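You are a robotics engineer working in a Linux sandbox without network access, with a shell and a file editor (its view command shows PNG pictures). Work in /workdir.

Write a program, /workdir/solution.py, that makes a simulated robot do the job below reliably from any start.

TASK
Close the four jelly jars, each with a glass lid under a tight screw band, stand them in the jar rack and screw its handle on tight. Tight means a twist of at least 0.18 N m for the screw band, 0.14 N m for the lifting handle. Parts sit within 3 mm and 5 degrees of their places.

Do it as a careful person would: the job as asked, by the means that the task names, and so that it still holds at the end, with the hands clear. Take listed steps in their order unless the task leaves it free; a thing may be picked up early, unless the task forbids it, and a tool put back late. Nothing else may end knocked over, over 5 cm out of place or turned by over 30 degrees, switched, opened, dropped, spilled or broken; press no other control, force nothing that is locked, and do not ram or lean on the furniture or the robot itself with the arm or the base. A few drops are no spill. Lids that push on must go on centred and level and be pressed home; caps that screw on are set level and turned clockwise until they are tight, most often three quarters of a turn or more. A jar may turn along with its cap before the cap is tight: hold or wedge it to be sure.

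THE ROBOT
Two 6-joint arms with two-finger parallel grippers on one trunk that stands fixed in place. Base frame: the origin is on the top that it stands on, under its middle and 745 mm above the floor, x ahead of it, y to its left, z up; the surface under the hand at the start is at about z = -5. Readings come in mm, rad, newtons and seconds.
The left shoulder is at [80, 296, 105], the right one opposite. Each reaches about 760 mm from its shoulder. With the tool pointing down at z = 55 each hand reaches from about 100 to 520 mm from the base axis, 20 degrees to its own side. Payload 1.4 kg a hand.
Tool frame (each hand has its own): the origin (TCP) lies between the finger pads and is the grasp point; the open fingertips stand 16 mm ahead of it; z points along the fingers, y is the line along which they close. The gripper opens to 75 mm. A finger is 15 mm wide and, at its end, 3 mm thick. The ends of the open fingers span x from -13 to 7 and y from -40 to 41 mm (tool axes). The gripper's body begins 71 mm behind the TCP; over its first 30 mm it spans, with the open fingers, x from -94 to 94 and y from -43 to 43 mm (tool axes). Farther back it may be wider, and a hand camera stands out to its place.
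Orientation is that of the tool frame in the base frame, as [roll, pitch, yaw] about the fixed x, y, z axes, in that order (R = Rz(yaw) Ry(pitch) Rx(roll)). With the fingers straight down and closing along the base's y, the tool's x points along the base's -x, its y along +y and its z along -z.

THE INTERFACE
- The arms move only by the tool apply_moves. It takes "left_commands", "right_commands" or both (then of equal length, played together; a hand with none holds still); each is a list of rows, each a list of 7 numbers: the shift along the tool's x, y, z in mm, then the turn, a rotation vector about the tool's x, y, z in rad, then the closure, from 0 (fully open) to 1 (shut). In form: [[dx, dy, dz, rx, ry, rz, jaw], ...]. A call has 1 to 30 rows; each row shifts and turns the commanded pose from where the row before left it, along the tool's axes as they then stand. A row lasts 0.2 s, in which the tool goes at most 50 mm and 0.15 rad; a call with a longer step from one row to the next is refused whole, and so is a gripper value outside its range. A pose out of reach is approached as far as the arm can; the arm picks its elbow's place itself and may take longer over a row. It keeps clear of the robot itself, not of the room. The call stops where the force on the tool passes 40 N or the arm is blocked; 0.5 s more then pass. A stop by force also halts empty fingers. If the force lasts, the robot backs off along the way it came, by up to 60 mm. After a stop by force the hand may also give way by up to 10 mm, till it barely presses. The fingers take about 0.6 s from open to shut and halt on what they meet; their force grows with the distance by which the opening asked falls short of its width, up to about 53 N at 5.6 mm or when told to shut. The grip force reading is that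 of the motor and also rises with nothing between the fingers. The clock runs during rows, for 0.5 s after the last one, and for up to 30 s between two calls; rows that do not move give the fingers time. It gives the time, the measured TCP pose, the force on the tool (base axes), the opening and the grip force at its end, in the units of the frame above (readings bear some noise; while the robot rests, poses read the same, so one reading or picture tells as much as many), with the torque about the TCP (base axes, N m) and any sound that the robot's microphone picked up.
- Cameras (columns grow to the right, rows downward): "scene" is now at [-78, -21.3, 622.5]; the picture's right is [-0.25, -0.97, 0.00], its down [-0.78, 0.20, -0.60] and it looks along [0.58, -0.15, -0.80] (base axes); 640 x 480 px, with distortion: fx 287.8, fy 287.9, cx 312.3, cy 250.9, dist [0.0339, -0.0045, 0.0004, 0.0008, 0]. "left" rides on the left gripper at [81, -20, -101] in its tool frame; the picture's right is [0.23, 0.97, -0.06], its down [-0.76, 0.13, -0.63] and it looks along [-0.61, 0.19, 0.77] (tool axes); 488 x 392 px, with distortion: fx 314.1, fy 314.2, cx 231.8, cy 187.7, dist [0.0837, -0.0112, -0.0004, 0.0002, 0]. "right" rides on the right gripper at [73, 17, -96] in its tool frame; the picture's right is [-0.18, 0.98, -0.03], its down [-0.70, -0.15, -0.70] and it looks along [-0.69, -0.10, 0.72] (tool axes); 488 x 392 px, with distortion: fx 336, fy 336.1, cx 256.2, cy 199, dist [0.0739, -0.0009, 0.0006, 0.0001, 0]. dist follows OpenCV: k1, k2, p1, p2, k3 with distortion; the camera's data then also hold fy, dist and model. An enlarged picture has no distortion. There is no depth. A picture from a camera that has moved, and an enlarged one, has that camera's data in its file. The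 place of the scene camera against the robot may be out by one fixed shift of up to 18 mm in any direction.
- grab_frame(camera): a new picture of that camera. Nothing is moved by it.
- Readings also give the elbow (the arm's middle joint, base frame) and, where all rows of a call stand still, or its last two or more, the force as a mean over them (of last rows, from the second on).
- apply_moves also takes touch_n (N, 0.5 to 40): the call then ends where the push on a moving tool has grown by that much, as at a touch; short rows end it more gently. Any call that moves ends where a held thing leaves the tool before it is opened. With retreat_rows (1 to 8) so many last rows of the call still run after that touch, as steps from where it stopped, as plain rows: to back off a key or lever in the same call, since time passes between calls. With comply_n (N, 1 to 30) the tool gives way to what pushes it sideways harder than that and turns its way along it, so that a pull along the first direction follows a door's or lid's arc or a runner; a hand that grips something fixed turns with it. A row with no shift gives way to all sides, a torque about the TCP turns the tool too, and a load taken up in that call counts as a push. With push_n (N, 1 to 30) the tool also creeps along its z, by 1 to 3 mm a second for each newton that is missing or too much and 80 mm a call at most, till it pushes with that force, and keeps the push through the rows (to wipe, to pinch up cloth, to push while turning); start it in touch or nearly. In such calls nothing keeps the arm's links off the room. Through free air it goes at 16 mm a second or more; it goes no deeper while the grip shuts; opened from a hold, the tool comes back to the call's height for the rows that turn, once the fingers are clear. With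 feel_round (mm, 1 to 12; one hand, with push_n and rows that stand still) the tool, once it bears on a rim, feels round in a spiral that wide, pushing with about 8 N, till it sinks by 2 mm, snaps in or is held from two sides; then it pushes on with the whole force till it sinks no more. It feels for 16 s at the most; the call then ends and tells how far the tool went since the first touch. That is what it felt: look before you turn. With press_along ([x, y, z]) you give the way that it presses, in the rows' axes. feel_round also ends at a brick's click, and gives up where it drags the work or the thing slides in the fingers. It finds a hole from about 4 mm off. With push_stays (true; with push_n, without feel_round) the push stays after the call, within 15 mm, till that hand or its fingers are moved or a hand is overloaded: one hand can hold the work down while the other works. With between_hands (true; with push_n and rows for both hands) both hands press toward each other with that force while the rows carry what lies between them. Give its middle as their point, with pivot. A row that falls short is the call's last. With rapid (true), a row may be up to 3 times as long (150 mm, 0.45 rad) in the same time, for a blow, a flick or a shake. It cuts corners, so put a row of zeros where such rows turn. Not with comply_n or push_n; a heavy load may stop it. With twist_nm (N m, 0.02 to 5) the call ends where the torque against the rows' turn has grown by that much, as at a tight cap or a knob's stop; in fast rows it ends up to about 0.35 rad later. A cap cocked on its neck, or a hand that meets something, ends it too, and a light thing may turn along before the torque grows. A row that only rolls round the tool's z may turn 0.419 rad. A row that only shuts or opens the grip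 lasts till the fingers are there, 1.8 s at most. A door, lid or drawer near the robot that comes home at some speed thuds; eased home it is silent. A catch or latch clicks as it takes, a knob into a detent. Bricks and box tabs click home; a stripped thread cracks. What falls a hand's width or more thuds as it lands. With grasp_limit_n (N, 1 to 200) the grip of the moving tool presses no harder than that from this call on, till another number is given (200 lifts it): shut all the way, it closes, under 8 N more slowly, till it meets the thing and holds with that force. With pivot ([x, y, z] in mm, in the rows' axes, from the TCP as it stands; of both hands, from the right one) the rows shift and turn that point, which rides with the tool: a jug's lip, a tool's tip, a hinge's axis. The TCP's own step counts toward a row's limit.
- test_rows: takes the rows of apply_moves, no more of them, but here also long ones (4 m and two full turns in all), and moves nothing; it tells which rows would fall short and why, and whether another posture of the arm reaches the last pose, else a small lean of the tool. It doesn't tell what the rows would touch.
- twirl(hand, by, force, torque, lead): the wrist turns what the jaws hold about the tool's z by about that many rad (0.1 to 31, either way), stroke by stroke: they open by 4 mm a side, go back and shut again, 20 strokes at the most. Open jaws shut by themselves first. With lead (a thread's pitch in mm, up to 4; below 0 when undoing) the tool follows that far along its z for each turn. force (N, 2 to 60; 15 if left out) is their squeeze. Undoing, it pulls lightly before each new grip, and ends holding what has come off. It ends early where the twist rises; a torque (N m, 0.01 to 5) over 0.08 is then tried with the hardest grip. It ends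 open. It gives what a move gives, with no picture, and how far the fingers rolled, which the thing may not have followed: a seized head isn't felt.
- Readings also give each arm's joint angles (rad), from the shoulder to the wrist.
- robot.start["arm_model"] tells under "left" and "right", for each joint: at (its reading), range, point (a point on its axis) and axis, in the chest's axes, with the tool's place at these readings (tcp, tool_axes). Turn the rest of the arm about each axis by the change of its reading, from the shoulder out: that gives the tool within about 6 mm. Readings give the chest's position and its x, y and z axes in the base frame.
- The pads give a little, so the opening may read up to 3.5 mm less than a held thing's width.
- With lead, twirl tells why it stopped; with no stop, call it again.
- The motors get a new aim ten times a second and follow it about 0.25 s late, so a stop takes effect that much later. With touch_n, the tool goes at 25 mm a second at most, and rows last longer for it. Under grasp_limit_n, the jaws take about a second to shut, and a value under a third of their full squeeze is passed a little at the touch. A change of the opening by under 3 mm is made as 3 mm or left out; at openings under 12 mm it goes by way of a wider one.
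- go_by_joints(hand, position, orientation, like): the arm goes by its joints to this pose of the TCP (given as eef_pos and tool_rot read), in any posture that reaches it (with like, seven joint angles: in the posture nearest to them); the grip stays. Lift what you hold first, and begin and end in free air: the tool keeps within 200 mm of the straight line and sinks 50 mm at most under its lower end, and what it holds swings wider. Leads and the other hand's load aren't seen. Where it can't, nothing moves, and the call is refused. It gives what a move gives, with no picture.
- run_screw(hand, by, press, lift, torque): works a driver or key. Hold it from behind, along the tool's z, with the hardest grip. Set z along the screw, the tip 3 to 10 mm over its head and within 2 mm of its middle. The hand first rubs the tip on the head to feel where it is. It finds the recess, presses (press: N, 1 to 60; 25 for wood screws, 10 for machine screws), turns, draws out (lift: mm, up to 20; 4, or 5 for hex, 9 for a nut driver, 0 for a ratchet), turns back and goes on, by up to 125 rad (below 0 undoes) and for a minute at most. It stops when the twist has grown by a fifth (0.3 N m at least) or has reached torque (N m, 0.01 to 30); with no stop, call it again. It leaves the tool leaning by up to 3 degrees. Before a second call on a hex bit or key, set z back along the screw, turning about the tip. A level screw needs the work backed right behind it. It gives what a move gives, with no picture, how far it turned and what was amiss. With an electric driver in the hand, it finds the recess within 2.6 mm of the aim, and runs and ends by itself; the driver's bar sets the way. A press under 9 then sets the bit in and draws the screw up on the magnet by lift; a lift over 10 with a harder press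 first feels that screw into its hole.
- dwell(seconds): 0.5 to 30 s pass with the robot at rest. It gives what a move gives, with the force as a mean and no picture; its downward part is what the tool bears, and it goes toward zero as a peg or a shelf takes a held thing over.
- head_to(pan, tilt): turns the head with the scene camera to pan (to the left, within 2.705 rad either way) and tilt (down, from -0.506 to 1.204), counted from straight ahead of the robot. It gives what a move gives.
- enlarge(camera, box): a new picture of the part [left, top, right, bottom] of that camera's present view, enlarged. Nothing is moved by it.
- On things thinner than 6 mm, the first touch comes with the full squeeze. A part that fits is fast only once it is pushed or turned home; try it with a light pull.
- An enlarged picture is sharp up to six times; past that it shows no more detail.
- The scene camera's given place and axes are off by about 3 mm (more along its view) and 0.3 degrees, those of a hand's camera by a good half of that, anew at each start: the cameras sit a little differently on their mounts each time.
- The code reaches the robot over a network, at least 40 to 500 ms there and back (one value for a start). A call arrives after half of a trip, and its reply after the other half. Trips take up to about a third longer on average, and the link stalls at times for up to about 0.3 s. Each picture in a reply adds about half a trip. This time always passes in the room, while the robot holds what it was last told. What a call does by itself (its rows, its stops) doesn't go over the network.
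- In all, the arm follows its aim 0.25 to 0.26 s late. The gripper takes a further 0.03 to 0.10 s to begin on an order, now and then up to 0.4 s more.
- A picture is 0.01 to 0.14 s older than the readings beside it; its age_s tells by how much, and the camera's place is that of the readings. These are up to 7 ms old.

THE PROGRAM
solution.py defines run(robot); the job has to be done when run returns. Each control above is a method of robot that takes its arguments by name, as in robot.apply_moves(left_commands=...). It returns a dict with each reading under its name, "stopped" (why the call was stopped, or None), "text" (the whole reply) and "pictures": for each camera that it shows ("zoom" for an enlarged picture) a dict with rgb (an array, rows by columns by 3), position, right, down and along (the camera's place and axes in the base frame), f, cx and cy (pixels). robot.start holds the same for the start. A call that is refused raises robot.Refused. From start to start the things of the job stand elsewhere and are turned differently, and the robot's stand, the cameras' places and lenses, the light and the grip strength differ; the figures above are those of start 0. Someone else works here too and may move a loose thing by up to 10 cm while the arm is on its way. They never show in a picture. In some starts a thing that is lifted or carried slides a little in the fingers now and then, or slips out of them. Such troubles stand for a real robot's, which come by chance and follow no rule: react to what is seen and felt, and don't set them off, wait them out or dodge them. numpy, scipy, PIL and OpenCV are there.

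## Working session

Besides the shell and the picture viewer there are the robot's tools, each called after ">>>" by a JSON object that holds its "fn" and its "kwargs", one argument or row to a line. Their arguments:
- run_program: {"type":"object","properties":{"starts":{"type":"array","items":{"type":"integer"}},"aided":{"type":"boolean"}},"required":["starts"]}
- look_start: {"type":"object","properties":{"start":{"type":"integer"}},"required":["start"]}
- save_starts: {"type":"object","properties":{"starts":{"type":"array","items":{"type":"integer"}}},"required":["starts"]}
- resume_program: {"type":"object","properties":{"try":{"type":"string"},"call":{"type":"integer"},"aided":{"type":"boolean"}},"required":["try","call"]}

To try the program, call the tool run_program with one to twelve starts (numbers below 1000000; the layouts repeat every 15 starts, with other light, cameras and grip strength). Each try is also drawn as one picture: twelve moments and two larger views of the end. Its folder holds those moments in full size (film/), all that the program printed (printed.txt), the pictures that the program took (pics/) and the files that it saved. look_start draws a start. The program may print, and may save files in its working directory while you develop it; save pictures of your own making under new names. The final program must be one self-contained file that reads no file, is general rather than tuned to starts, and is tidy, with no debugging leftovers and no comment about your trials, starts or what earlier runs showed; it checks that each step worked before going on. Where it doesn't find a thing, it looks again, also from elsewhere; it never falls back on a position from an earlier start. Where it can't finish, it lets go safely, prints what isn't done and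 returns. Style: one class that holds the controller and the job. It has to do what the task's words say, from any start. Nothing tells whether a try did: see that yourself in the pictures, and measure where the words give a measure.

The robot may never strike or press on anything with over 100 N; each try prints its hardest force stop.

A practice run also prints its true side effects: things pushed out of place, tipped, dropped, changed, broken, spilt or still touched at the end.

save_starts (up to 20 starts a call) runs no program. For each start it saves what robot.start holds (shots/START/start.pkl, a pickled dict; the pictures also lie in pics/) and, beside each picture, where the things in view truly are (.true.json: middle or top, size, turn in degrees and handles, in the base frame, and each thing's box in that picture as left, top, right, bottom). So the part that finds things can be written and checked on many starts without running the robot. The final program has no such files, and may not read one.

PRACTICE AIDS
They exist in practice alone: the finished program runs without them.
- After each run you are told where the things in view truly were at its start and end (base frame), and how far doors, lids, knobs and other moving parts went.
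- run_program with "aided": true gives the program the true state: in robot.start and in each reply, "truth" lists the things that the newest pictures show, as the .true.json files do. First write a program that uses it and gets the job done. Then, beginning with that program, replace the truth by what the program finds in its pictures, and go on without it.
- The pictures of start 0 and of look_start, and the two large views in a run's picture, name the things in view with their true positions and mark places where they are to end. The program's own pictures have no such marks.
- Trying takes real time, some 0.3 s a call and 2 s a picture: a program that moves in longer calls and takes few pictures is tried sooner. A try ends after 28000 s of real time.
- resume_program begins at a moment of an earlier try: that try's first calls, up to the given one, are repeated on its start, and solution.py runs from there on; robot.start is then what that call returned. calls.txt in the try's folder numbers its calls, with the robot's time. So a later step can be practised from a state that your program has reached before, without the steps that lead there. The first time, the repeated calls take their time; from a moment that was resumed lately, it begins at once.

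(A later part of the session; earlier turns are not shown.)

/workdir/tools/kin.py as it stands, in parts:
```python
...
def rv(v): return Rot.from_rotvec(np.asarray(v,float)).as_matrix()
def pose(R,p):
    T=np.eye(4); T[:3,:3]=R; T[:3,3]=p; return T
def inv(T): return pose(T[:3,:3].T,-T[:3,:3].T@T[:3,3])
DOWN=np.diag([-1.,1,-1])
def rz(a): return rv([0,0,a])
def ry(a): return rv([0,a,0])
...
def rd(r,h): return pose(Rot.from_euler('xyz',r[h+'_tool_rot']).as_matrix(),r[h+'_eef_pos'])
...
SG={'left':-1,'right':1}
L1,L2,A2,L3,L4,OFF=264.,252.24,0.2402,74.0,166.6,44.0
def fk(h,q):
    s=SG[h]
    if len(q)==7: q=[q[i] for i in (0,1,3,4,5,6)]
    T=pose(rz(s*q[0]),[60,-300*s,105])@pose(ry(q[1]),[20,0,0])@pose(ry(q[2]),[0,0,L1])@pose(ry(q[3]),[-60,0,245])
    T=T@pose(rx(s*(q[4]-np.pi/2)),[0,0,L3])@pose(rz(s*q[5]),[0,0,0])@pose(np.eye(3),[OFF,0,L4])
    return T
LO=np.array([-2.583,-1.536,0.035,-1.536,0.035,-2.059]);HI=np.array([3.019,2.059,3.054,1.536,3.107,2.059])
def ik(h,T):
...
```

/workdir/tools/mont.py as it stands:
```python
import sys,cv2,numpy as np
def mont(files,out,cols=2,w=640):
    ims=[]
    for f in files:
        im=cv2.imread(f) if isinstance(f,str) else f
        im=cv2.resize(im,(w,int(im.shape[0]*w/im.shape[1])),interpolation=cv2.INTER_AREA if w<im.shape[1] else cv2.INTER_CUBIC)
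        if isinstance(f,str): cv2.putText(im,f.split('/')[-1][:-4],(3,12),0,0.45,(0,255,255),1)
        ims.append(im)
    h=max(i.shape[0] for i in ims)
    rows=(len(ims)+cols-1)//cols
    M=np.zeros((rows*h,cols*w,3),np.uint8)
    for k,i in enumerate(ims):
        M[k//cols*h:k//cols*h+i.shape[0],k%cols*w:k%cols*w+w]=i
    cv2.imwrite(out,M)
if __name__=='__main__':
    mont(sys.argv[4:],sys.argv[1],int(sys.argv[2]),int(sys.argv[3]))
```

```bash
cd /workdir; cut -c1-190 $(ls -d runs/* | tail -1)/printed.txt | grep -v '^left\|^chest\|^head\|elbow'
```

```text
zero 0.8 [399.7, -297.3, 130.5] [3.136, 0.007, 3.136] [0.0, -0.2, 0.0] [0.02, -0.06, 0.04] 74.9 0.1 [0.003, 0.435, 0.0, 1.271, 1.429, 1.567, 0.01] None [] 0.68
t: 0.8
right_eef_pos: [399.7, -297.3, 130.5]
right_tool_rot: [3.136, 0.007, 3.136]
right_contact_force: [0.0, -0.2, 0.0]
right_mean force: [-0.14, -0.12, -0.09]
right_wrist_torque: [0.02, -0.06, 0.04]
right_grip_width: 74.9
right_grip_force: 0.1
right_joint angles: [0.003, 0.435, 0.0, 1.271, 1.429, 1.567, 0.01]
right joints allow a turn about the tool's z of: [2.094, -2.094]
zero 1.7 [399.7, -297.3, 130.5] [3.136, 0.007, 3.136] [0.6, 0.1, -1.0] [-0.01, 0.0, 0.03] 74.9 0.2 [0.003, 0.435, 0.0, 1.271, 1.429, 1.567, 0.01] None [] 0.65
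zero 3.0 [399.7, -297.3, 130.5] [3.136, 0.007, 3.136] [-0.6, -0.2, -0.1] [0.0, -0.02, -0.02] 74.9 0.1 [0.003, 0.435, 0.0, 1.271, 1.429, 1.567, 0.01] None [] 0.98
t: 3.0
right_eef_pos: [399.7, -297.3, 130.5]
right_tool_rot: [3.136, 0.007, 3.136]
right_contact_force: [-0.6, -0.2, -0.1]
right_mean force: [0.11, 0.38, -0.31]
right_wrist_torque: [0.0, -0.02, -0.02]
right_grip_width: 74.9
right_grip_force: 0.1
right_joint angles: [0.003, 0.435, 0.0, 1.271, 1.429, 1.567, 0.01]
right joints allow a turn about the tool's z of: [2.094, -2.094]
up1 3.9 [400.0, -297.5, 131.3] [3.136, 0.009, 3.136] [-2.8, -0.3, -1.5] [0.02, 0.01, 0.0] 74.9 0.1 [0.005, 0.435, 0.0, 1.265, 1.433, 1.567, 0.01] None [] 0.79
up1 4.8 [400.0, -297.9, 132.4] [3.136, 0.009, 3.135] [-2.9, 0.1, -1.1] [-0.02, -0.01, -0.04] 74.9 0.1 [0.003, 0.435, 0.0, 1.262, 1.436, 1.567, 0.009] None [] 0.69
up1 5.7 [400.9, -296.9, 132.7] [3.136, 0.011, 3.136] [-3.3, 1.0, -0.1] [0.01, -0.01, 0.02] 74.9 0.1 [0.005, 0.436, 0.0, 1.258, 1.436, 1.567, 0.01] None [] 0.66
up1 6.6 [400.2, -296.8, 133.4] [3.136, 0.009, 3.138] [-2.1, 0.1, -0.3] [0.03, -0.04, -0.02] 74.9 0.1 [0.005, 0.436, 0.0, 1.255, 1.44, 1.567, 0.01] None [] 0.97
up1 7.5 [400.5, -297.3, 135.1] [3.136, 0.011, 3.136] [-3.6, 0.0, -0.7] [0.01, -0.03, 0.04] 74.9 0.1 [0.003, 0.438, 0.0, 1.246, 1.447, 1.567, 0.01] None [] 0.68
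up1 8.4 [400.3, -297.4, 135.9] [3.136, 0.009, 3.136] [-1.6, -0.3, -0.6] [0.02, 0.0, -0.01] 74.9 0.1 [0.005, 0.438, 0.0, 1.244, 1.45, 1.567, 0.01] None [] 0.69
dn1 9.3 [398.9, -297.4, 134.8] [3.138, 0.005, 3.135] [2.7, -0.1, 1.8] [-0.03, 0.03, 0.01] 74.9 0.1 [0.003, 0.436, 0.0, 1.251, 1.449, 1.567, 0.01] None [] 0.67
dn1 10.1 [399.3, -297.4, 134.9] [3.138, 0.005, 3.135] [-1.9, 0.2, -0.6] [-0.02, -0.02, 0.01] 74.9 0.0 [0.003, 0.436, 0.0, 1.25, 1.449, 1.567, 0.01] None [] 0.65
dn1 11.0 [399.3, -297.4, 133.9] [3.138, 0.005, 3.137] [0.9, 0.3, 0.6] [-0.02, 0.04, 0.02] 74.9 0.1 [0.005, 0.436, 0.0, 1.255, 1.445, 1.567, 0.01] None [] 0.69
dn1 11.9 [399.8, -297.6, 133.5] [3.136, 0.007, 3.136] [0.0, 0.6, 1.5] [0.0, 0.03, 0.0] 74.9 0.0 [0.003, 0.436, 0.0, 1.257, 1.442, 1.567, 0.01] None [] 0.86
dn1 12.8 [399.4, -297.5, 131.4] [3.138, 0.005, 3.136] [2.1, -0.2, 0.8] [0.01, 0.0, -0.05] 74.9 0.1 [0.003, 0.436, 0.0, 1.265, 1.436, 1.567, 0.01] None [] 0.58
dn1 13.7 [399.0, -297.3, 130.2] [3.138, 0.004, 3.136] [3.6, 0.4, 1.0] [-0.01, 0.04, 0.0] 74.9 0.0 [0.005, 0.435, 0.0, 1.272, 1.431, 1.567, 0.01] None [] 0.62
dn1 14.6 [399.2, -298.0, 129.0] [3.138, 0.004, 3.134] [5.1, 1.0, 1.2] [-0.03, 0.03, 0.01] 74.9 0.2 [0.003, 0.435, 0.0, 1.278, 1.426, 1.567, 0.009] None [] 0.63
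dn1 15.5 [399.2, -298.2, 127.6] [3.138, 0.004, 3.134] [2.4, 0.2, 1.9] [0.0, 0.03, -0.03] 74.9 0.0 [0.002, 0.435, 0.0, 1.283, 1.421, 1.567, 0.009] None [] 0.65
dn1 16.4 [399.7, -298.0, 126.6] [3.138, 0.005, 3.134] [1.3, 0.9, 0.7] [0.01, 0.02, 0.01] 74.9 0.0 [0.002, 0.435, 0.0, 1.286, 1.415, 1.567, 0.009] None [] 0.7
dn1 17.2 [398.5, -297.9, 126.4] [3.138, 0.004, 3.136] [2.9, -0.7, 1.1] [-0.02, 0.01, -0.03] 74.9 0.1 [0.003, 0.431, 0.0, 1.292, 1.415, 1.567, 0.009] None [] 0.96
y1 18.1 [399.0, -296.5, 126.4] [3.136, 0.005, 3.136] [-0.4, 0.0, -0.2] [0.0, 0.01, 0.04] 74.9 0.1 [0.007, 0.433, 0.0, 1.29, 1.414, 1.567, 0.012] None [] 0.71
y1 19.0 [398.7, -295.8, 126.3] [3.136, 0.004, 3.138] [3.4, 0.3, 0.2] [0.02, 0.02, 0.0] 74.9 0.0 [0.009, 0.433, 0.0, 1.292, 1.415, 1.566, 0.012] None [] 0.7
y1 19.9 [399.1, -295.4, 126.5] [3.136, 0.005, 3.138] [-2.2, -0.4, -1.0] [0.0, 0.01, 0.02] 74.9 0.1 [0.009, 0.433, 0.0, 1.29, 1.415, 1.566, 0.014] None [] 0.66
y1 20.8 [398.9, -294.9, 125.7] [3.136, 0.005, 3.138] [1.8, 0.0, 1.5] [0.0, 0.03, -0.01] 74.9 0.0 [0.01, 0.433, 0.0, 1.293, 1.41, 1.566, 0.016] None [] 0.73
y1 21.7 [399.4, -293.0, 126.4] [3.136, 0.007, 3.138] [-0.4, -0.1, -0.9] [0.0, -0.01, 0.04] 74.9 0.0 [0.016, 0.433, 0.0, 1.29, 1.412, 1.566, 0.019] None [] 0.73
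y1 22.6 [399.6, -292.4, 126.7] [3.136, 0.007, 3.138] [-2.1, -0.2, -1.3] [0.02, -0.01, 0.03] 74.9 0.1 [0.017, 0.433, 0.0, 1.288, 1.412, 1.566, 0.021] None [] 0.96
y1 23.4 [400.0, -291.4, 126.9] [3.136, 0.009, 3.138] [-2.0, -0.5, -0.7] [0.03, 0.01, 0.02] 74.9 0.1 [0.019, 0.433, 0.0, 1.288, 1.412, 1.566, 0.023] None [] 0.59
y1 24.3 [399.7, -290.5, 126.8] [3.136, 0.009, 3.138] [1.0, 0.1, 0.3] [0.03, -0.03, -0.01] 74.9 0.0 [0.023, 0.433, 0.0, 1.288, 1.412, 1.566, 0.026] None [] 0.63
y-1 25.2 [399.7, -290.5, 126.8] [3.136, 0.009, 3.138] [1.1, -0.2, 0.6] [0.0, -0.02, 0.0] 74.9 0.1 [0.023, 0.433, 0.0, 1.288, 1.412, 1.566, 0.026] None [] 0.63
y-1 26.1 [399.9, -292.0, 126.9] [3.136, 0.009, 3.134] [-0.6, -0.3, 0.8] [0.02, 0.01, -0.04] 74.9 0.1 [0.017, 0.433, 0.0, 1.288, 1.412, 1.566, 0.024] None [] 0.7
y-1 27.0 [399.7, -292.7, 126.1] [3.136, 0.007, 3.134] [0.7, 0.7, 0.5] [-0.02, 0.02, 0.02] 74.9 0.1 [0.017, 0.433, 0.0, 1.292, 1.41, 1.566, 0.023] None [] 0.71
y-1 27.9 [399.7, -292.7, 126.1] [3.136, 0.007, 3.134] [1.8, 0.1, 1.2] [-0.01, 0.04, -0.02] 74.9 0.0 [0.017, 0.433, 0.0, 1.292, 1.41, 1.566, 0.023] None [] 0.88
y-1 28.8 [399.4, -293.2, 126.5] [3.136, 0.007, 3.134] [3.6, -0.2, 1.1] [-0.05, 0.01, -0.02] 74.9 0.0 [0.014, 0.433, 0.0, 1.292, 1.412, 1.566, 0.021] None [] 0.65
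y-1 29.8 [399.2, -294.8, 126.0] [3.136, 0.005, 3.135] [1.8, 0.5, 0.2] [-0.01, 0.01, -0.01] 74.9 0.0 [0.01, 0.431, 0.0, 1.293, 1.412, 1.566, 0.017] None [] 0.83
y-1 30.7 [398.8, -296.9, 126.4] [3.136, 0.005, 3.135] [-4.1, 0.8, -1.0] [0.02, -0.04, -0.07] 74.9 0.1 [0.005, 0.431, 0.0, 1.293, 1.412, 1.567, 0.012] None [] 0.69
y-1 31.6 [399.3, -298.4, 127.3] [3.138, 0.009, 3.135] [-1.5, 0.4, -1.8] [0.0, -0.02, -0.03] 74.9 0.1 [0.002, 0.431, 0.0, 1.29, 1.414, 1.567, 0.01] None [] 0.69
y-1 32.5 [399.4, -298.4, 127.2] [3.138, 0.009, 3.133] [-1.5, 0.3, -0.6] [-0.01, 0.0, -0.03] 74.9 0.0 [0.002, 0.431, 0.0, 1.29, 1.412, 1.567, 0.01] None [] 0.68
y-1 33.4 [399.5, -299.8, 127.1] [3.138, 0.009, 3.133] [-0.6, -0.3, 0.9] [-0.03, 0.01, -0.05] 74.9 0.1 [-0.002, 0.431, 0.0, 1.29, 1.412, 1.567, 0.005] None [] 0.85
x1 34.3 [399.0, -299.5, 126.8] [3.138, 0.007, 3.135] [2.4, 0.6, 0.8] [0.01, 0.02, -0.04] 74.9 0.0 [-0.002, 0.429, 0.0, 1.293, 1.412, 1.567, 0.007] None [] 0.58
x1 35.2 [398.0, -299.3, 127.0] [3.138, 0.007, 3.135] [5.5, 0.0, 1.7] [0.02, 0.07, 0.03] 74.9 0.1 [-0.002, 0.426, 0.0, 1.299, 1.412, 1.567, 0.005] None [] 0.65
x1 36.1 [396.0, -299.5, 126.5] [3.138, 0.003, 3.135] [4.4, 0.0, 1.6] [0.04, 0.01, 0.04] 74.9 0.1 [-0.002, 0.421, 0.0, 1.307, 1.41, 1.567, 0.005] None [] 0.69
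x1 37.0 [395.9, -299.5, 126.6] [3.138, 0.003, 3.135] [2.1, 0.4, 0.4] [0.03, 0.0, 0.02] 74.9 0.2 [-0.002, 0.421, 0.0, 1.307, 1.41, 1.567, 0.005] None [] 0.7
x1 37.9 [393.9, -299.1, 127.0] [3.138, 0.003, 3.137] [5.1, 0.5, 2.2] [0.02, -0.01, 0.02] 74.9 0.1 [0.0, 0.412, 0.0, 1.318, 1.408, 1.567, 0.005] None [] 0.69
x1 38.8 [393.7, -299.1, 126.7] [3.138, 0.002, 3.137] [3.9, -0.8, 0.1] [-0.03, 0.02, -0.01] 74.9 0.0 [0.0, 0.412, 0.0, 1.319, 1.408, 1.567, 0.005] None [] 1.01
x1 39.6 [393.2, -299.2, 126.6] [3.138, 0.003, 3.137] [3.2, -0.1, 1.6] [0.03, 0.03, -0.02] 74.9 0.0 [0.0, 0.408, 0.0, 1.325, 1.405, 1.567, 0.005] None [] 0.67
x1 40.5 [391.3, -300.0, 126.8] [3.138, 0.004, 3.135] [4.9, 0.0, 1.3] [0.02, 0.04, -0.04] 74.9 0.0 [-0.002, 0.401, 0.0, 1.335, 1.403, 1.567, 0.005] None [] 0.71
x-1 41.4 [392.7, -300.2, 127.4] [3.138, 0.007, 3.135] [-5.1, 0.1, -0.8] [0.03, -0.01, -0.03] 74.9 0.1 [-0.003, 0.405, 0.0, 1.326, 1.405, 1.567, 0.005] None [] 0.68
x-1 42.3 [393.9, -300.0, 127.0] [3.138, 0.007, 3.135] [-2.8, 0.2, -0.5] [-0.01, -0.02, -0.01] 74.9 0.1 [-0.003, 0.408, 0.0, 1.323, 1.403, 1.567, 0.005] None [] 0.63
x-1 43.2 [394.9, -299.9, 127.2] [3.138, 0.009, 3.135] [-2.2, -0.8, -1.5] [-0.01, 0.02, -0.03] 74.9 0.0 [-0.003, 0.41, 0.0, 1.318, 1.403, 1.567, 0.005] None [] 0.64
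x-1 44.1 [395.2, -299.1, 126.7] [3.138, 0.009, 3.136] [-2.1, 0.4, -1.0] [-0.02, -0.01, 0.02] 74.9 0.0 [0.0, 0.412, 0.0, 1.318, 1.403, 1.567, 0.005] None [] 0.99
x-1 45.0 [396.5, -299.1, 125.2] [3.138, 0.005, 3.137] [-3.5, 0.7, -1.0] [0.01, 0.03, 0.01] 74.9 0.1 [0.0, 0.421, 0.0, 1.312, 1.403, 1.567, 0.005] None [] 0.62
x-1 45.9 [398.3, -299.2, 126.7] [3.138, 0.009, 3.136] [-3.9, -0.2, -0.9] [0.0, -0.05, 0.01] 74.9 0.0 [0.0, 0.424, 0.0, 1.3, 1.408, 1.567, 0.005] None [] 0.61
x-1 46.8 [399.6, -299.7, 126.2] [3.138, 0.01, 3.135] [3.1, -0.1, 0.0] [0.0, -0.02, 0.0] 74.9 0.2 [-0.002, 0.429, 0.0, 1.295, 1.407, 1.567, 0.005] None [] 0.62
x-1 47.6 [401.0, -299.7, 127.4] [3.138, 0.01, 3.135] [-2.3, 1.5, -1.0] [0.0, 0.0, 0.02] 74.9 0.0 [-0.002, 0.435, 0.0, 1.281, 1.414, 1.567, 0.005] None [] 0.61
x-1 48.5 [401.2, -299.7, 126.6] [3.138, 0.009, 3.135] [-2.3, -0.1, -1.8] [0.01, -0.01, -0.01] 74.9 0.0 [-0.002, 0.438, 0.0, 1.283, 1.414, 1.567, 0.005] None [] 0.6
x-1 49.4 [402.3, -300.0, 125.7] [3.138, 0.009, 3.135] [-4.4, -0.1, -0.5] [0.01, -0.05, -0.03] 74.9 0.0 [-0.002, 0.442, 0.0, 1.279, 1.412, 1.567, 0.005] None [] 0.97
x50 50.5 [350.9, -299.9, 125.7] [3.138, 0.002, 3.135] [3.6, 0.3, 0.7] [-0.01, 0.03, 0.02] 74.9 0.1 [-0.002, 0.239, 0.0, 1.555, 1.347, 1.567, 0.005] None [] 0.92
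zero 51.8 [350.7, -299.8, 125.6] [3.138, 0.0, 3.135] [1.9, 0.4, 1.5] [0.0, 0.01, -0.01] 74.9 0.2 [-0.002, 0.239, 0.0, 1.555, 1.347, 1.567, 0.005] None [] 0.93
x-50 53.0 [401.7, -299.5, 127.5] [3.138, 0.009, 3.136] [-5.9, 0.3, -2.3] [-0.03, -0.04, 0.04] 74.9 0.0 [-0.002, 0.44, 0.0, 1.276, 1.417, 1.567, 0.005] None [] 0.87
zero 54.3 [401.7, -299.5, 127.4] [3.138, 0.01, 3.136] [0.9, 0.1, -0.3] [0.03, -0.02, 0.0] 74.9 0.1 [-0.002, 0.44, 0.0, 1.276, 1.415, 1.567, 0.005] None [] 0.96
x50 57.0 [351.1, -299.2, 125.5] [3.138, 0.001, 3.135] [2.5, 0.2, 0.2] [-0.01, 0.05, -0.01] 74.9 0.2 [0.0, 0.239, 0.0, 1.555, 1.346, 1.567, 0.005] None [] 2.31
y50 58.7 [351.5, -249.5, 126.5] [3.133, 0.007, 3.138] [-1.8, 0.8, -1.1] [0.01, -0.04, -0.04] 74.9 0.2 [0.145, 0.248, 0.0, 1.538, 1.347, 1.564, 0.15] None [] 1.34
y-50 60.3 [351.1, -299.1, 124.3] [3.136, 0.004, 3.135] [2.6, 0.2, 1.2] [-0.02, 0.01, -0.02] 74.9 0.1 [0.0, 0.236, 0.0, 1.562, 1.339, 1.566, 0.007] None [] 1.21
z50 62.0 [351.4, -298.5, 76.7] [3.138, 0.007, 3.135] [1.3, 0.4, 0.2] [0.03, 0.04, 0.01] 74.9 0.1 [0.002, 0.25, 0.0, 1.735, 1.15, 1.567, 0.009] None [] 1.53
z-50 63.7 [351.6, -299.9, 125.6] [3.138, 0.007, 3.135] [-4.4, 0.4, -1.6] [0.01, -0.08, 0.0] 74.9 0.0 [-0.002, 0.236, 0.0, 1.557, 1.342, 1.567, 0.005] None [] 1.41
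rz 65.2 [351.1, -299.0, 125.8] [3.136, 0.004, 2.74] [1.7, -0.1, 0.4] [0.04, 0.0, 0.02] 74.9 0.1 [-0.051, 0.223, 0.0, 1.571, 1.34, 1.567, 0.353] None [] 1.07
rz 66.7 [350.6, -299.1, 126.1] [3.137, 0.002, 2.341] [0.1, -0.5, -1.4] [0.0, 0.02, 0.06] 74.9 0.1 [-0.096, 0.188, 0.0, 1.614, 1.335, 1.569, 0.705] None [] 1.04
rz 68.2 [351.2, -299.0, 125.7] [-3.141, -0.002, 1.941] [2.7, 0.5, 1.7] [-0.01, 0.0, 0.04] 74.9 0.0 [-0.131, 0.143, 0.0, 1.67, 1.33, 1.569, 1.07] None [] 1.42
rz 69.7 [352.0, -298.9, 125.8] [3.14, -0.002, 1.536] [1.5, -0.2, 1.7] [0.01, 0.03, 0.03] 74.9 0.1 [-0.148, 0.08, 0.0, 1.738, 1.321, 1.569, 1.457] None [] 1.15
rz- 71.2 [352.7, -300.1, 125.8] [3.133, 0.002, 1.932] [-3.1, -0.1, -1.2] [0.0, -0.02, -0.04] 74.9 0.0 [-0.134, 0.14, 0.0, 1.674, 1.321, 1.569, 1.075] None [] 1.04
rz- 72.7 [352.3, -299.1, 126.0] [3.134, 0.002, 2.332] [-3.7, 0.4, -1.6] [-0.04, -0.01, -0.03] 74.9 0.0 [-0.098, 0.192, 0.0, 1.609, 1.333, 1.567, 0.712] None [] 1.17
rz- 74.2 [352.6, -299.5, 125.9] [3.135, 0.007, 2.732] [-4.0, -0.3, -2.1] [-0.08, -0.02, -0.04] 74.9 0.0 [-0.054, 0.227, 0.0, 1.567, 1.339, 1.566, 0.356] None [] 1.46
rz- 75.7 [352.7, -299.8, 126.0] [3.137, 0.014, 3.131] [-2.2, 0.8, -0.8] [-0.03, 0.01, -0.01] 74.9 0.1 [-0.003, 0.234, 0.0, 1.557, 1.339, 1.566, 0.007] None [] 1.08
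rz- 77.1 [351.5, -299.6, 126.6] [3.14, 0.009, -2.752] [2.4, -0.3, 0.7] [0.0, 0.03, 0.0] 74.9 0.1 [0.049, 0.223, 0.0, 1.567, 1.342, 1.567, -0.339] None [] 1.13
rz- 78.6 [351.7, -299.7, 126.3] [3.142, 0.009, -2.354] [3.0, -0.8, 1.3] [-0.03, 0.03, -0.02] 74.9 0.0 [0.094, 0.192, 0.0, 1.607, 1.335, 1.566, -0.693] None [] 1.1
rz- 80.1 [351.7, -298.7, 126.0] [3.141, 0.007, -1.953] [0.3, -0.5, 0.4] [0.04, -0.05, -0.02] 74.9 0.1 [0.133, 0.143, 0.0, 1.667, 1.328, 1.564, -1.056] None [] 1.34
rz- 81.6 [351.9, -299.2, 125.9] [-3.136, 0.007, -1.548] [-3.9, -0.3, -1.1] [-0.01, -0.03, -0.04] 74.9 0.0 [0.148, 0.079, 0.0, 1.74, 1.318, 1.564, -1.445] None [] 1.06
rz 85.5 [352.2, -298.5, 125.3] [3.136, 0.007, 3.14] [-0.1, 0.4, -1.0] [-0.02, 0.0, 0.0] 74.9 0.0 [0.003, 0.237, 0.0, 1.555, 1.34, 1.566, 0.003] None [] 3.05
half 86.6 [352.2, -298.3, 125.4] [3.137, 0.007, 3.136] [-0.6, 0.0, 0.1] [0.02, -0.01, 0.04] 38.0 0.1 [0.003, 0.237, 0.0, 1.555, 1.34, 1.566, 0.009] None [] 1.08
shut 87.7 [352.2, -298.2, 125.4] [3.137, 0.007, 3.136] [-0.4, 0.8, -0.6] [0.01, 0.01, 0.03] 0.0 40.5 [0.003, 0.237, 0.0, 1.555, 1.34, 1.566, 0.009] None [] 0.8
open 89.0 [352.1, -298.3, 125.3] [3.137, 0.007, 3.136] [-0.8, -0.2, 0.2] [-0.02, 0.02, 0.01] 74.9 0.1 [0.003, 0.237, 0.0, 1.555, 1.34, 1.567, 0.007] None [] 0.98
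{'stopped': None, 'text': 'right hand would fall short: row 1 (row 1: joint 4 at its end (1 is at the shoulder); short by 154.0 mm and 0.0 rad; no clear posture reaches the last pose from he
t: 90.2
right_eef_pos: [300.3, -249.2, 130.3]
right_tool_rot: [3.138, -0.007, 3.14]
right_contact_force: [3.0, 0.6, 1.6]
right_wrist_torque: [0.03, 0.03, 0.05]
right_grip_width: 74.9
right_grip_force: 0.2
right_joint angles: [0.175, 0.068, 0.0, 1.735, 1.344, 1.566, 0.176]
zero 91.0 [299.6, -249.3, 130.4] [3.137, -0.001, 3.14] [1.6, 0.1, 0.2] [0.03, 0.03, -0.03] 74.9 0.1 [0.173, 0.061, 0.0, 1.742, 1.34, 1.566, 0.175] None [] 0.66
t: 97.8
right_eef_pos: [300.1, -249.8, 130.0]
right_tool_rot: [3.14, 0.0, -3.14]
right_contact_force: [0.0, 0.2, -0.6]
right_mean force: [0.63, 0.25, 0.44]
right_wrist_torque: [0.02, 0.01, -0.03]
right_grip_width: 0.0
right_grip_force: 0.1
right_joint angles: [0.175, 0.063, 0.0, 1.742, 1.337, 1.569, 0.173]
fingers rolled: 0.0
strokes: 0
stopped: the jaws are shut, and hold nothing
zero 99.0 [299.8, -249.8, 129.9] [3.14, 0.0, -3.141] [1.5, 0.6, 1.5] [0.03, 0.02, 0.0] 74.9 0.1 [0.175, 0.059, 0.0, 1.745, 1.337, 1.569, 0.173] None [] 1.16
```

```bash
cd /workdir; sed -i 's/74.0,166.6,44.0/73.7,166.6,44.0/' tools/kin.py; cat > tools/base.py <<'EOF'
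import time,pickle
np.set_printoptions(precision=2,suppress=True,linewidth=200)
def campose(p): return pose(Rot.from_matrix(np.array([p['right'],p['down'],p['along']]).T).as_matrix(),p['position'])
class B:
    def __init__(s,robot):
        s.robot=robot; s.r=robot.start; s.log=[]; s.n=0
        s.cmd={h:rd(s.r,h) for h in SG}; s.jaw={h:(0 if s.r[h+'_grip_width']>70 else 1) for h in SG}
        s.truth=s.r.get('truth',[])
    def things(s,n,r=None): return [t for t in (s.truth if r is None else r['truth']) if n in t['name']]
    def send(s,h,Ts,jaw=None,**k):
        if jaw is not None: s.jaw[h]=jaw
        for i in range(0,len(Ts),30):
            rows=[]
            for T in Ts[i:i+30]:
                D=inv(s.cmd[h])@T; s.cmd[h]=T
                rows.append([*map(float,D[:3,3]),*map(float,Rot.from_matrix(D[:3,:3]).as_rotvec()),float(s.jaw[h])])
            s.r=s.robot.apply_moves(**{h+'_commands':rows},**k)
            if s.r['stopped']:
                print('  stopped:',s.r['stopped']); s.cmd[h]=rd(s.r,h); break
        return s.r
    def lin(s,h,T,v=30,w=0.12,**k):
        A=s.cmd[h]; d=T[:3,3]-A[:3,3]; r=Rot.from_matrix(T[:3,:3]@A[:3,:3].T).as_rotvec()
        n=max(1,int(np.ceil(max(np.linalg.norm(d)/v,np.linalg.norm(r)/w))))
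        return s.send(h,[pose(rv(r*i/n)@A[:3,:3],A[:3,3]+d*i/n) for i in range(1,n+1)],**k)
    def jmove(s,h,T,**k):
        a=ik(h,s.cmd[h]); b=ik(h,T); n=1
        while True:
            Ts=[fk(h,a+(b-a)*i/n) for i in range(n+1)]
            if all(np.linalg.norm(x[:3,3]-y[:3,3])<40 and Rot.from_matrix(x[:3,:3].T@y[:3,:3]).magnitude()<0.14 for x,y in zip(Ts,Ts[1:])): break
            n+=1
        return s.send(h,Ts[1:],**k)
    def grip(s,h,j,**k): return s.send(h,[s.cmd[h]],jaw=j,**k)
    def pic(s,c,box=None,tag=None):
        r=s.robot.grab_frame(camera=c) if box is None else s.robot.enlarge(camera=c,box=[int(b) for b in box])
        p=list(r['pictures'].values())[0]; s.truth=r.get('truth',[])
        s.log.append(dict(cam=c,tag=tag,pic=p,r={k:v for k,v in r.items() if k!='pictures'},last={k:v for k,v in s.r.items() if k!='pictures'}))
        return p
    def proj(s,p,X):
        c=(inv(campose(p))@np.r_[X,1])[:3]
        return np.array([p['cx'],p['cy']])+p['f']*c[:2]/c[2],c[2]
    def zoom(s,X,size,tag=None):
        p=s.scene; u,z=s.proj(p,X); k=size*p['f']/z
        return s.pic('scene',[max(0,u[0]-k*4/3),max(0,u[1]-k),min(640,u[0]+k*4/3),min(480,u[1]+k)],tag)
    def save(s): pickle.dump(s.log,open('log.pkl','wb'))
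EOF
cat > tmp/e2.py <<'EOF'
def run(robot):
    b=B(robot); t0=time.time(); b.scene=robot.start['pictures']['scene']
    rack=b.things('rack')[0]; c=np.array(rack['centre']); c[2]=0
    h='left' if c[1]>0 else 'right'; s=SG[h]
    p0=robot.start['pictures'][h]; M=inv(rd(robot.start,h))@campose(p0)
    rng=np.random.default_rng(1)
    T=b.cmd[h]; a=np.arctan2(T[1,3]+300*s,T[0,3]-60)
    b.lin(h,pose(rz(a)@ry(-.4)@DOWN,[T[0,3],T[1,3],210]))
    b.jmove(h,pose(rz(s*.9)@ry(-.4)@DOWN,[260,0,210]))
    b.zoom(c+[0,0,40],110,'rack')
    n=0
    while n<36:
        q=rng.uniform([-1,-.8,.5,.6,1.1,-1.9],[1,1.0,2.6,1.5,2.04,1.9]); T=fk(h,q)
        C=T@M; x=(inv(C)@np.r_[c,1])[:3]
        if not(150<T[2,3]<210 and T[0,3]<430 and C[2,3]>200 and abs(x[0]/x[2])<.35 and -.45<x[1]/x[2]<-.05 and 0<x[2]<380): continue
        qa=ik(h,b.cmd[h])
        if min(fk(h,qa+(q-qa)*t)[2,3] for t in np.linspace(0,1,12))<148: continue
        b.jmove(h,T); b.pic(h,tag='cal'); n+=1
        if n%9==0:
            for sg in (1,-1):
                b.jmove(h,fk(h,np.clip(q+sg*np.array([.06,.03,-.05,.04,.06,.1]),LO+.01,HI-.01))); b.jmove(h,T); b.pic(h,tag='cal')
    b.save()
    print(round(t0),round(time.time()-t0),b.r['t'])
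EOF
cat tools/kin.py tools/base.py tmp/e2.py > solution.py
```

```text
(no output)
```

>>> {"fn": "run_program", "kwargs": {
  "starts": [4,7,12],
  "aided": true
}}

```text
start 4: the program ran to its end; ended at 136 s after 99 calls; force stops 0; side effects: none; picture: runs/005_start4/film.png
truly, at the start (base frame, mm): jar rack middle [352.0, -196.0, 64.0], turned 81.0 degrees; quince jelly jar middle [167.0, 6.0, 40.0], turned 95.0 degrees; quince jelly jar middle [255.0, 80.0, 40.0], turned -70.0 degrees; glass lid middle [405.0, -698.0, 6.0], turned 39.0 degrees; quince jelly jar middle [194.0, 138.0, 40.0], turned 60.0 degrees; glass lid middle [197.0, -525.0, 6.0], turned -144.0 degrees; quince jelly jar middle [379.0, 42.0, 40.0], turned -95.0 degrees; screw band middle [267.0, -675.0, 9.0], turned -45.0 degrees; screw band middle [400.0, -504.0, 9.0], turned 6.0 degrees; screw band middle [423.0, -416.0, 9.0], turned -167.0 degrees; screw band middle [171.0, -607.0, 9.0], turned -3.0 degrees; lifting handle middle [313.0, 178.0, 9.0], turned -77.0 degrees; water bath pot middle [634.0, 276.0, 90.0], turned -112.0 degrees; leaflet middle [671.0, -186.0, 131.0], turned -82.0 degrees; copper preserving pan middle [682.0, -627.0, 52.0], turned -54.0 degrees
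truly, at the end (base frame, mm): jar rack middle [352.0, -196.0, 64.0], turned 81.0 degrees; quince jelly jar middle [167.0, 6.0, 40.0], turned 95.0 degrees; glass lid middle [145.0, -406.0, 6.0], turned 29.0 degrees; quince jelly jar middle [255.0, 80.0, 40.0], turned -70.0 degrees; quince jelly jar middle [194.0, 138.0, 40.0], turned 60.0 degrees; glass lid middle [197.0, -525.0, 6.0], turned -144.0 degrees; quince jelly jar middle [379.0, 42.0, 40.0], turned -95.0 degrees; glass lid middle [245.0, -423.0, 6.0], turned -113.0 degrees; screw band middle [267.0, -675.0, 9.0], turned -45.0 degrees; screw band middle [400.0, -504.0, 9.0], turned 6.0 degrees; screw band middle [423.0, -416.0, 9.0], turned -167.0 degrees; screw band middle [171.0, -607.0, 9.0], turned -3.0 degrees; lifting handle middle [313.0, 178.0, 9.0], turned -77.0 degrees; water bath pot middle [634.0, 276.0, 90.0], turned -112.0 degrees; leaflet middle [671.0, -186.0, 131.0], turned -82.0 degrees
1799030052 141 136.1

start 7: the program ran to its end; ended at 166 s after 99 calls; force stops 0; side effects: none; picture: runs/005_start7/film.png
truly, at the start (base frame, mm): jar rack middle [350.0, 220.0, 60.0], turned -85.0 degrees; quince jelly jar middle [335.0, 652.0, 36.0], turned -151.0 degrees; glass lid middle [342.0, -238.0, 2.0], turned -24.0 degrees; quince jelly jar middle [198.0, 418.0, 36.0], turned -9.0 degrees; glass lid middle [363.0, 68.0, 2.0], turned 120.0 degrees; quince jelly jar middle [552.0, 522.0, 36.0], turned -138.0 degrees; glass lid middle [428.0, -33.0, 2.0], turned -74.0 degrees; quince jelly jar middle [481.0, 450.0, 36.0], turned -107.0 degrees; glass lid middle [183.0, 159.0, 2.0], turned -33.0 degrees; screw band middle [147.0, 67.0, 5.0], turned 51.0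 degrees; screw band middle [277.0, -103.0, 5.0], turned -7.0 degrees; screw band middle [460.0, 56.0, 5.0], turned -6.0 degrees; screw band middle [91.0, -74.0, 5.0], turned 57.0 degrees; lifting handle middle [284.0, 442.0, 5.0], turned -95.0 degrees; copper preserving pan middle [558.0, -220.0, 48.0], turned -111.0 degrees
truly, at the end (base frame, mm): jar rack middle [350.0, 220.0, 60.0], turned -85.0 degrees; quince jelly jar middle [335.0, 652.0, 36.0], turned -151.0 degrees; glass lid middle [342.0, -238.0, 2.0], turned -24.0 degrees; quince jelly jar middle [198.0, 418.0, 36.0], turned -9.0 degrees; glass lid middle [363.0, 68.0, 2.0], turned 120.0 degrees; quince jelly jar middle [552.0, 522.0, 36.0], turned -138.0 degrees; glass lid middle [428.0, -33.0, 2.0], turned -74.0 degrees; quince jelly jar middle [481.0, 450.0, 36.0], turned -107.0 degrees; glass lid middle [183.0, 159.0, 2.0], turned -33.0 degrees; screw band middle [147.0, 67.0, 5.0], turned 51.0 degrees; screw band middle [277.0, -103.0, 5.0], turned -7.0 degrees; screw band middle [460.0, 56.0, 5.0], turned -6.0 degrees; screw band middle [91.0, -74.0, 5.0], turned 57.0 degrees; lifting handle middle [284.0, 442.0, 5.0], turned -95.0 degrees; copper preserving pan middle [558.0, -220.0, 48.0], turned -111.0 degrees
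1799030052 155 165.5

start 12: the program ran to its end; ended at 151 s after 99 calls; force stops 0; side effects: none; picture: runs/005_start12/film.png
truly, at the start (base frame, mm): jar rack middle [385.0, 250.0, 56.0], turned -104.0 degrees; quince jelly jar middle [140.0, 425.0, 31.0], turned 40.0 degrees; glass lid middle [398.0, 83.0, -2.0], turned -91.0 degrees; quince jelly jar middle [467.0, 599.0, 31.0], turned 115.0 degrees; glass lid middle [195.0, 93.0, -2.0], turned -153.0 degrees; quince jelly jar middle [226.0, 493.0, 31.0], turned 91.0 degrees; glass lid middle [147.0, 234.0, -2.0], turned 34.0 degrees; quince jelly jar middle [535.0, 483.0, 31.0], turned 63.0 degrees; glass lid middle [294.0, -222.0, -2.0], turned 56.0 degrees; screw band middle [364.0, -51.0, 1.0], turned -98.0 degrees; screw band middle [161.0, -34.0, 1.0], turned 173.0 degrees; screw band middle [325.0, 71.0, 1.0], turned 144.0 degrees; screw band middle [391.0, 16.0, 1.0], turned -87.0 degrees; lifting handle middle [512.0, 405.0, 1.0], turned -21.0 degrees; copper preserving pan middle [599.0, -252.0, 43.0], turned -101.0 degrees; leaflet middle [697.0, 270.0, 123.0], turned -88.0 degrees
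truly, at the end (base frame, mm): jar rack middle [385.0, 250.0, 56.0], turned -104.0 degrees; quince jelly jar middle [140.0, 425.0, 31.0], turned 40.0 degrees; glass lid middle [398.0, 83.0, -2.0], turned -91.0 degrees; quince jelly jar middle [467.0, 599.0, 31.0], turned 115.0 degrees; glass lid middle [195.0, 93.0, -2.0], turned -153.0 degrees; quince jelly jar middle [226.0, 493.0, 31.0], turned 91.0 degrees; glass lid middle [147.0, 234.0, -2.0], turned 34.0 degrees; quince jelly jar middle [535.0, 483.0, 31.0], turned 63.0 degrees; glass lid middle [294.0, -222.0, -2.0], turned 56.0 degrees; screw band middle [364.0, -51.0, 1.0], turned -98.0 degrees; screw band middle [161.0, -34.0, 1.0], turned 173.0 degrees; screw band middle [325.0, 71.0, 1.0], turned 144.0 degrees; screw band middle [391.0, 16.0, 1.0], turned -87.0 degrees; lifting handle middle [512.0, 405.0, 1.0], turned -21.0 degrees; copper preserving pan middle [599.0, -252.0, 43.0], turned -101.0 degrees
1799030051 148 150.2
```

```bash
cd /workdir; ls runs; ls runs/*start4 
```

```text
002_start1
003_start1
004_start0
005_start12
005_start4
005_start7
calls.txt
film
film.png
log.pkl
pics
printed.txt
solution.py
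```

```bash
cd /workdir; cat > tools/ana.py <<'EOF'
import sys,pickle,glob,cv2,json
sys.path.insert(0,'/workdir/tools')
from kin import *
from mont import mont
from scipy.optimize import least_squares
np.set_printoptions(precision=2,suppress=True,linewidth=200)
def campose(p): return pose(Rot.from_matrix(np.array([p['right'],p['down'],p['along']]).T).as_matrix(),p['position'])
def load(d): return pickle.load(open(glob.glob(f'/workdir/runs/{d}/log.pkl')[0],'rb'))
def KD(p): return np.array([[p['f'],0,p['cx']],[0,p.get('fy',p['f']),p['cy']],[0,0,1.]]),np.array(p.get('dist',np.zeros(5)),float)
def proj(p,X,C=None):
    C=campose(p) if C is None else C
    K,D=KD(p); X=np.asarray(X,float).reshape(-1,3); c=(X-C[:3,3])@C[:3,:3]
    return cv2.projectPoints(c,np.zeros(3),np.zeros(3),K,D)[0].reshape(-1,2)
def rays(p,u):
    K,D=KD(p); n=cv2.undistortPoints(np.asarray(u,float).reshape(-1,1,2),K,D).reshape(-1,2)
    return np.c_[n,np.ones(len(n))]
def back(p,u,z,C=None):
    C=campose(p) if C is None else C
    d=rays(p,u)@C[:3,:3].T
    return C[:3,3]+d*((z-C[2,3])/d[:,2:3])
def bgr(p): return np.ascontiguousarray(p['rgb'][:,:,::-1])
EOF
python3 - <<'EOF'
import sys; sys.path.insert(0,'tools')
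from ana import *
L=load('005_start4');L2=load('005_start7')
mont([bgr(e['pic']) for e in L[1:4]+L2[1:4]],'tmp/a.png',3,488)
print(L[1]['r'].keys())
EOF
```

```text
dict_keys(['stopped', 'text', 'taken', 'truth'])
```

View /workdir/tmp/a.png

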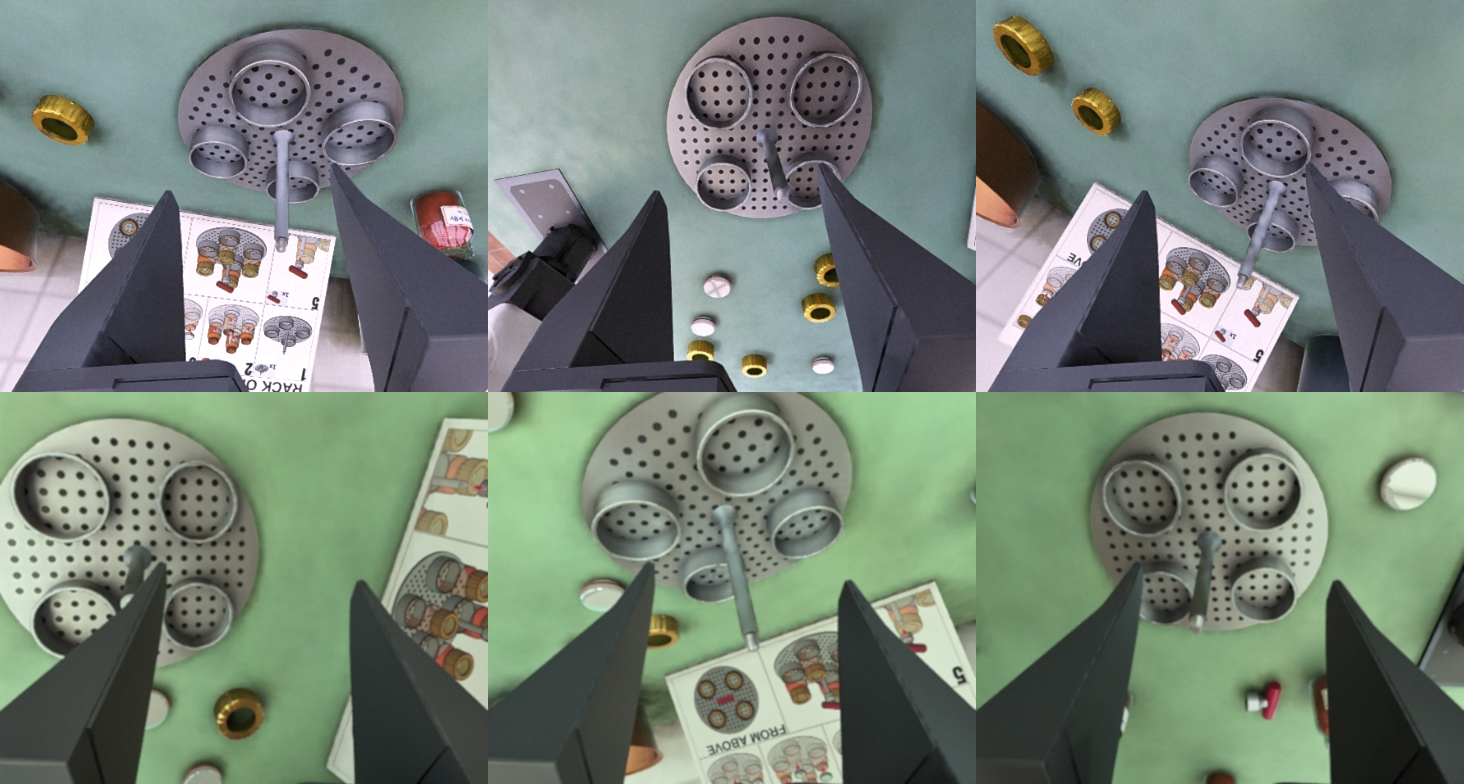

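```bash
cd /workdir; cat >> tools/ana.py <<'EOF'
def ortho(p,c,yaw,z,half=120,res=.35,C=None):
    g=np.arange(-half,half,res); X,Y=np.meshgrid(g,-g)
    P=np.c_[X.ravel(),Y.ravel(),0*X.ravel()]@rz(yaw).T+[c[0],c[1],z]
    u=proj(p,P,C).reshape(len(g),len(g),2).astype(np.float32)
    return cv2.remap(bgr(p),u[...,0],u[...,1],cv2.INTER_LINEAR)
def ldpic(f):
    p=json.load(open(f+'.json')); p['rgb']=cv2.imread(f+'.png')[:,:,::-1].copy(); return p
EOF
python3 - <<'EOF'
import sys; sys.path.insert(0,'tools')
from ana import *
ims=[]
for d in ('005_start4','005_start7'):
    e=load(d)[0]; t=[t for t in e['r']['truth'] if 'rack' in t['name']][0]; print(t)
    im=ortho(e['pic'],t['centre'],np.radians(t['yaw']),t['foot_top_z'][0]+4)
    ims.append(im)
mont(ims,'tmp/a.png',2,686)
EOF
```

```text
{'name': 'jar rack', 'centre': [352.0, -196.0, 64.0], 'size': [220.0, 220.0, 131.0], 'yaw': 81.0, 'tilt': 0, 'foot_top_z': [-1.0, 130.0]}
{'name': 'jar rack', 'centre': [350.0, 220.0, 60.0], 'size': [220.0, 220.0, 131.0], 'yaw': -85.0, 'tilt': 0, 'foot_top_z': [-5.0, 126.0]}
```

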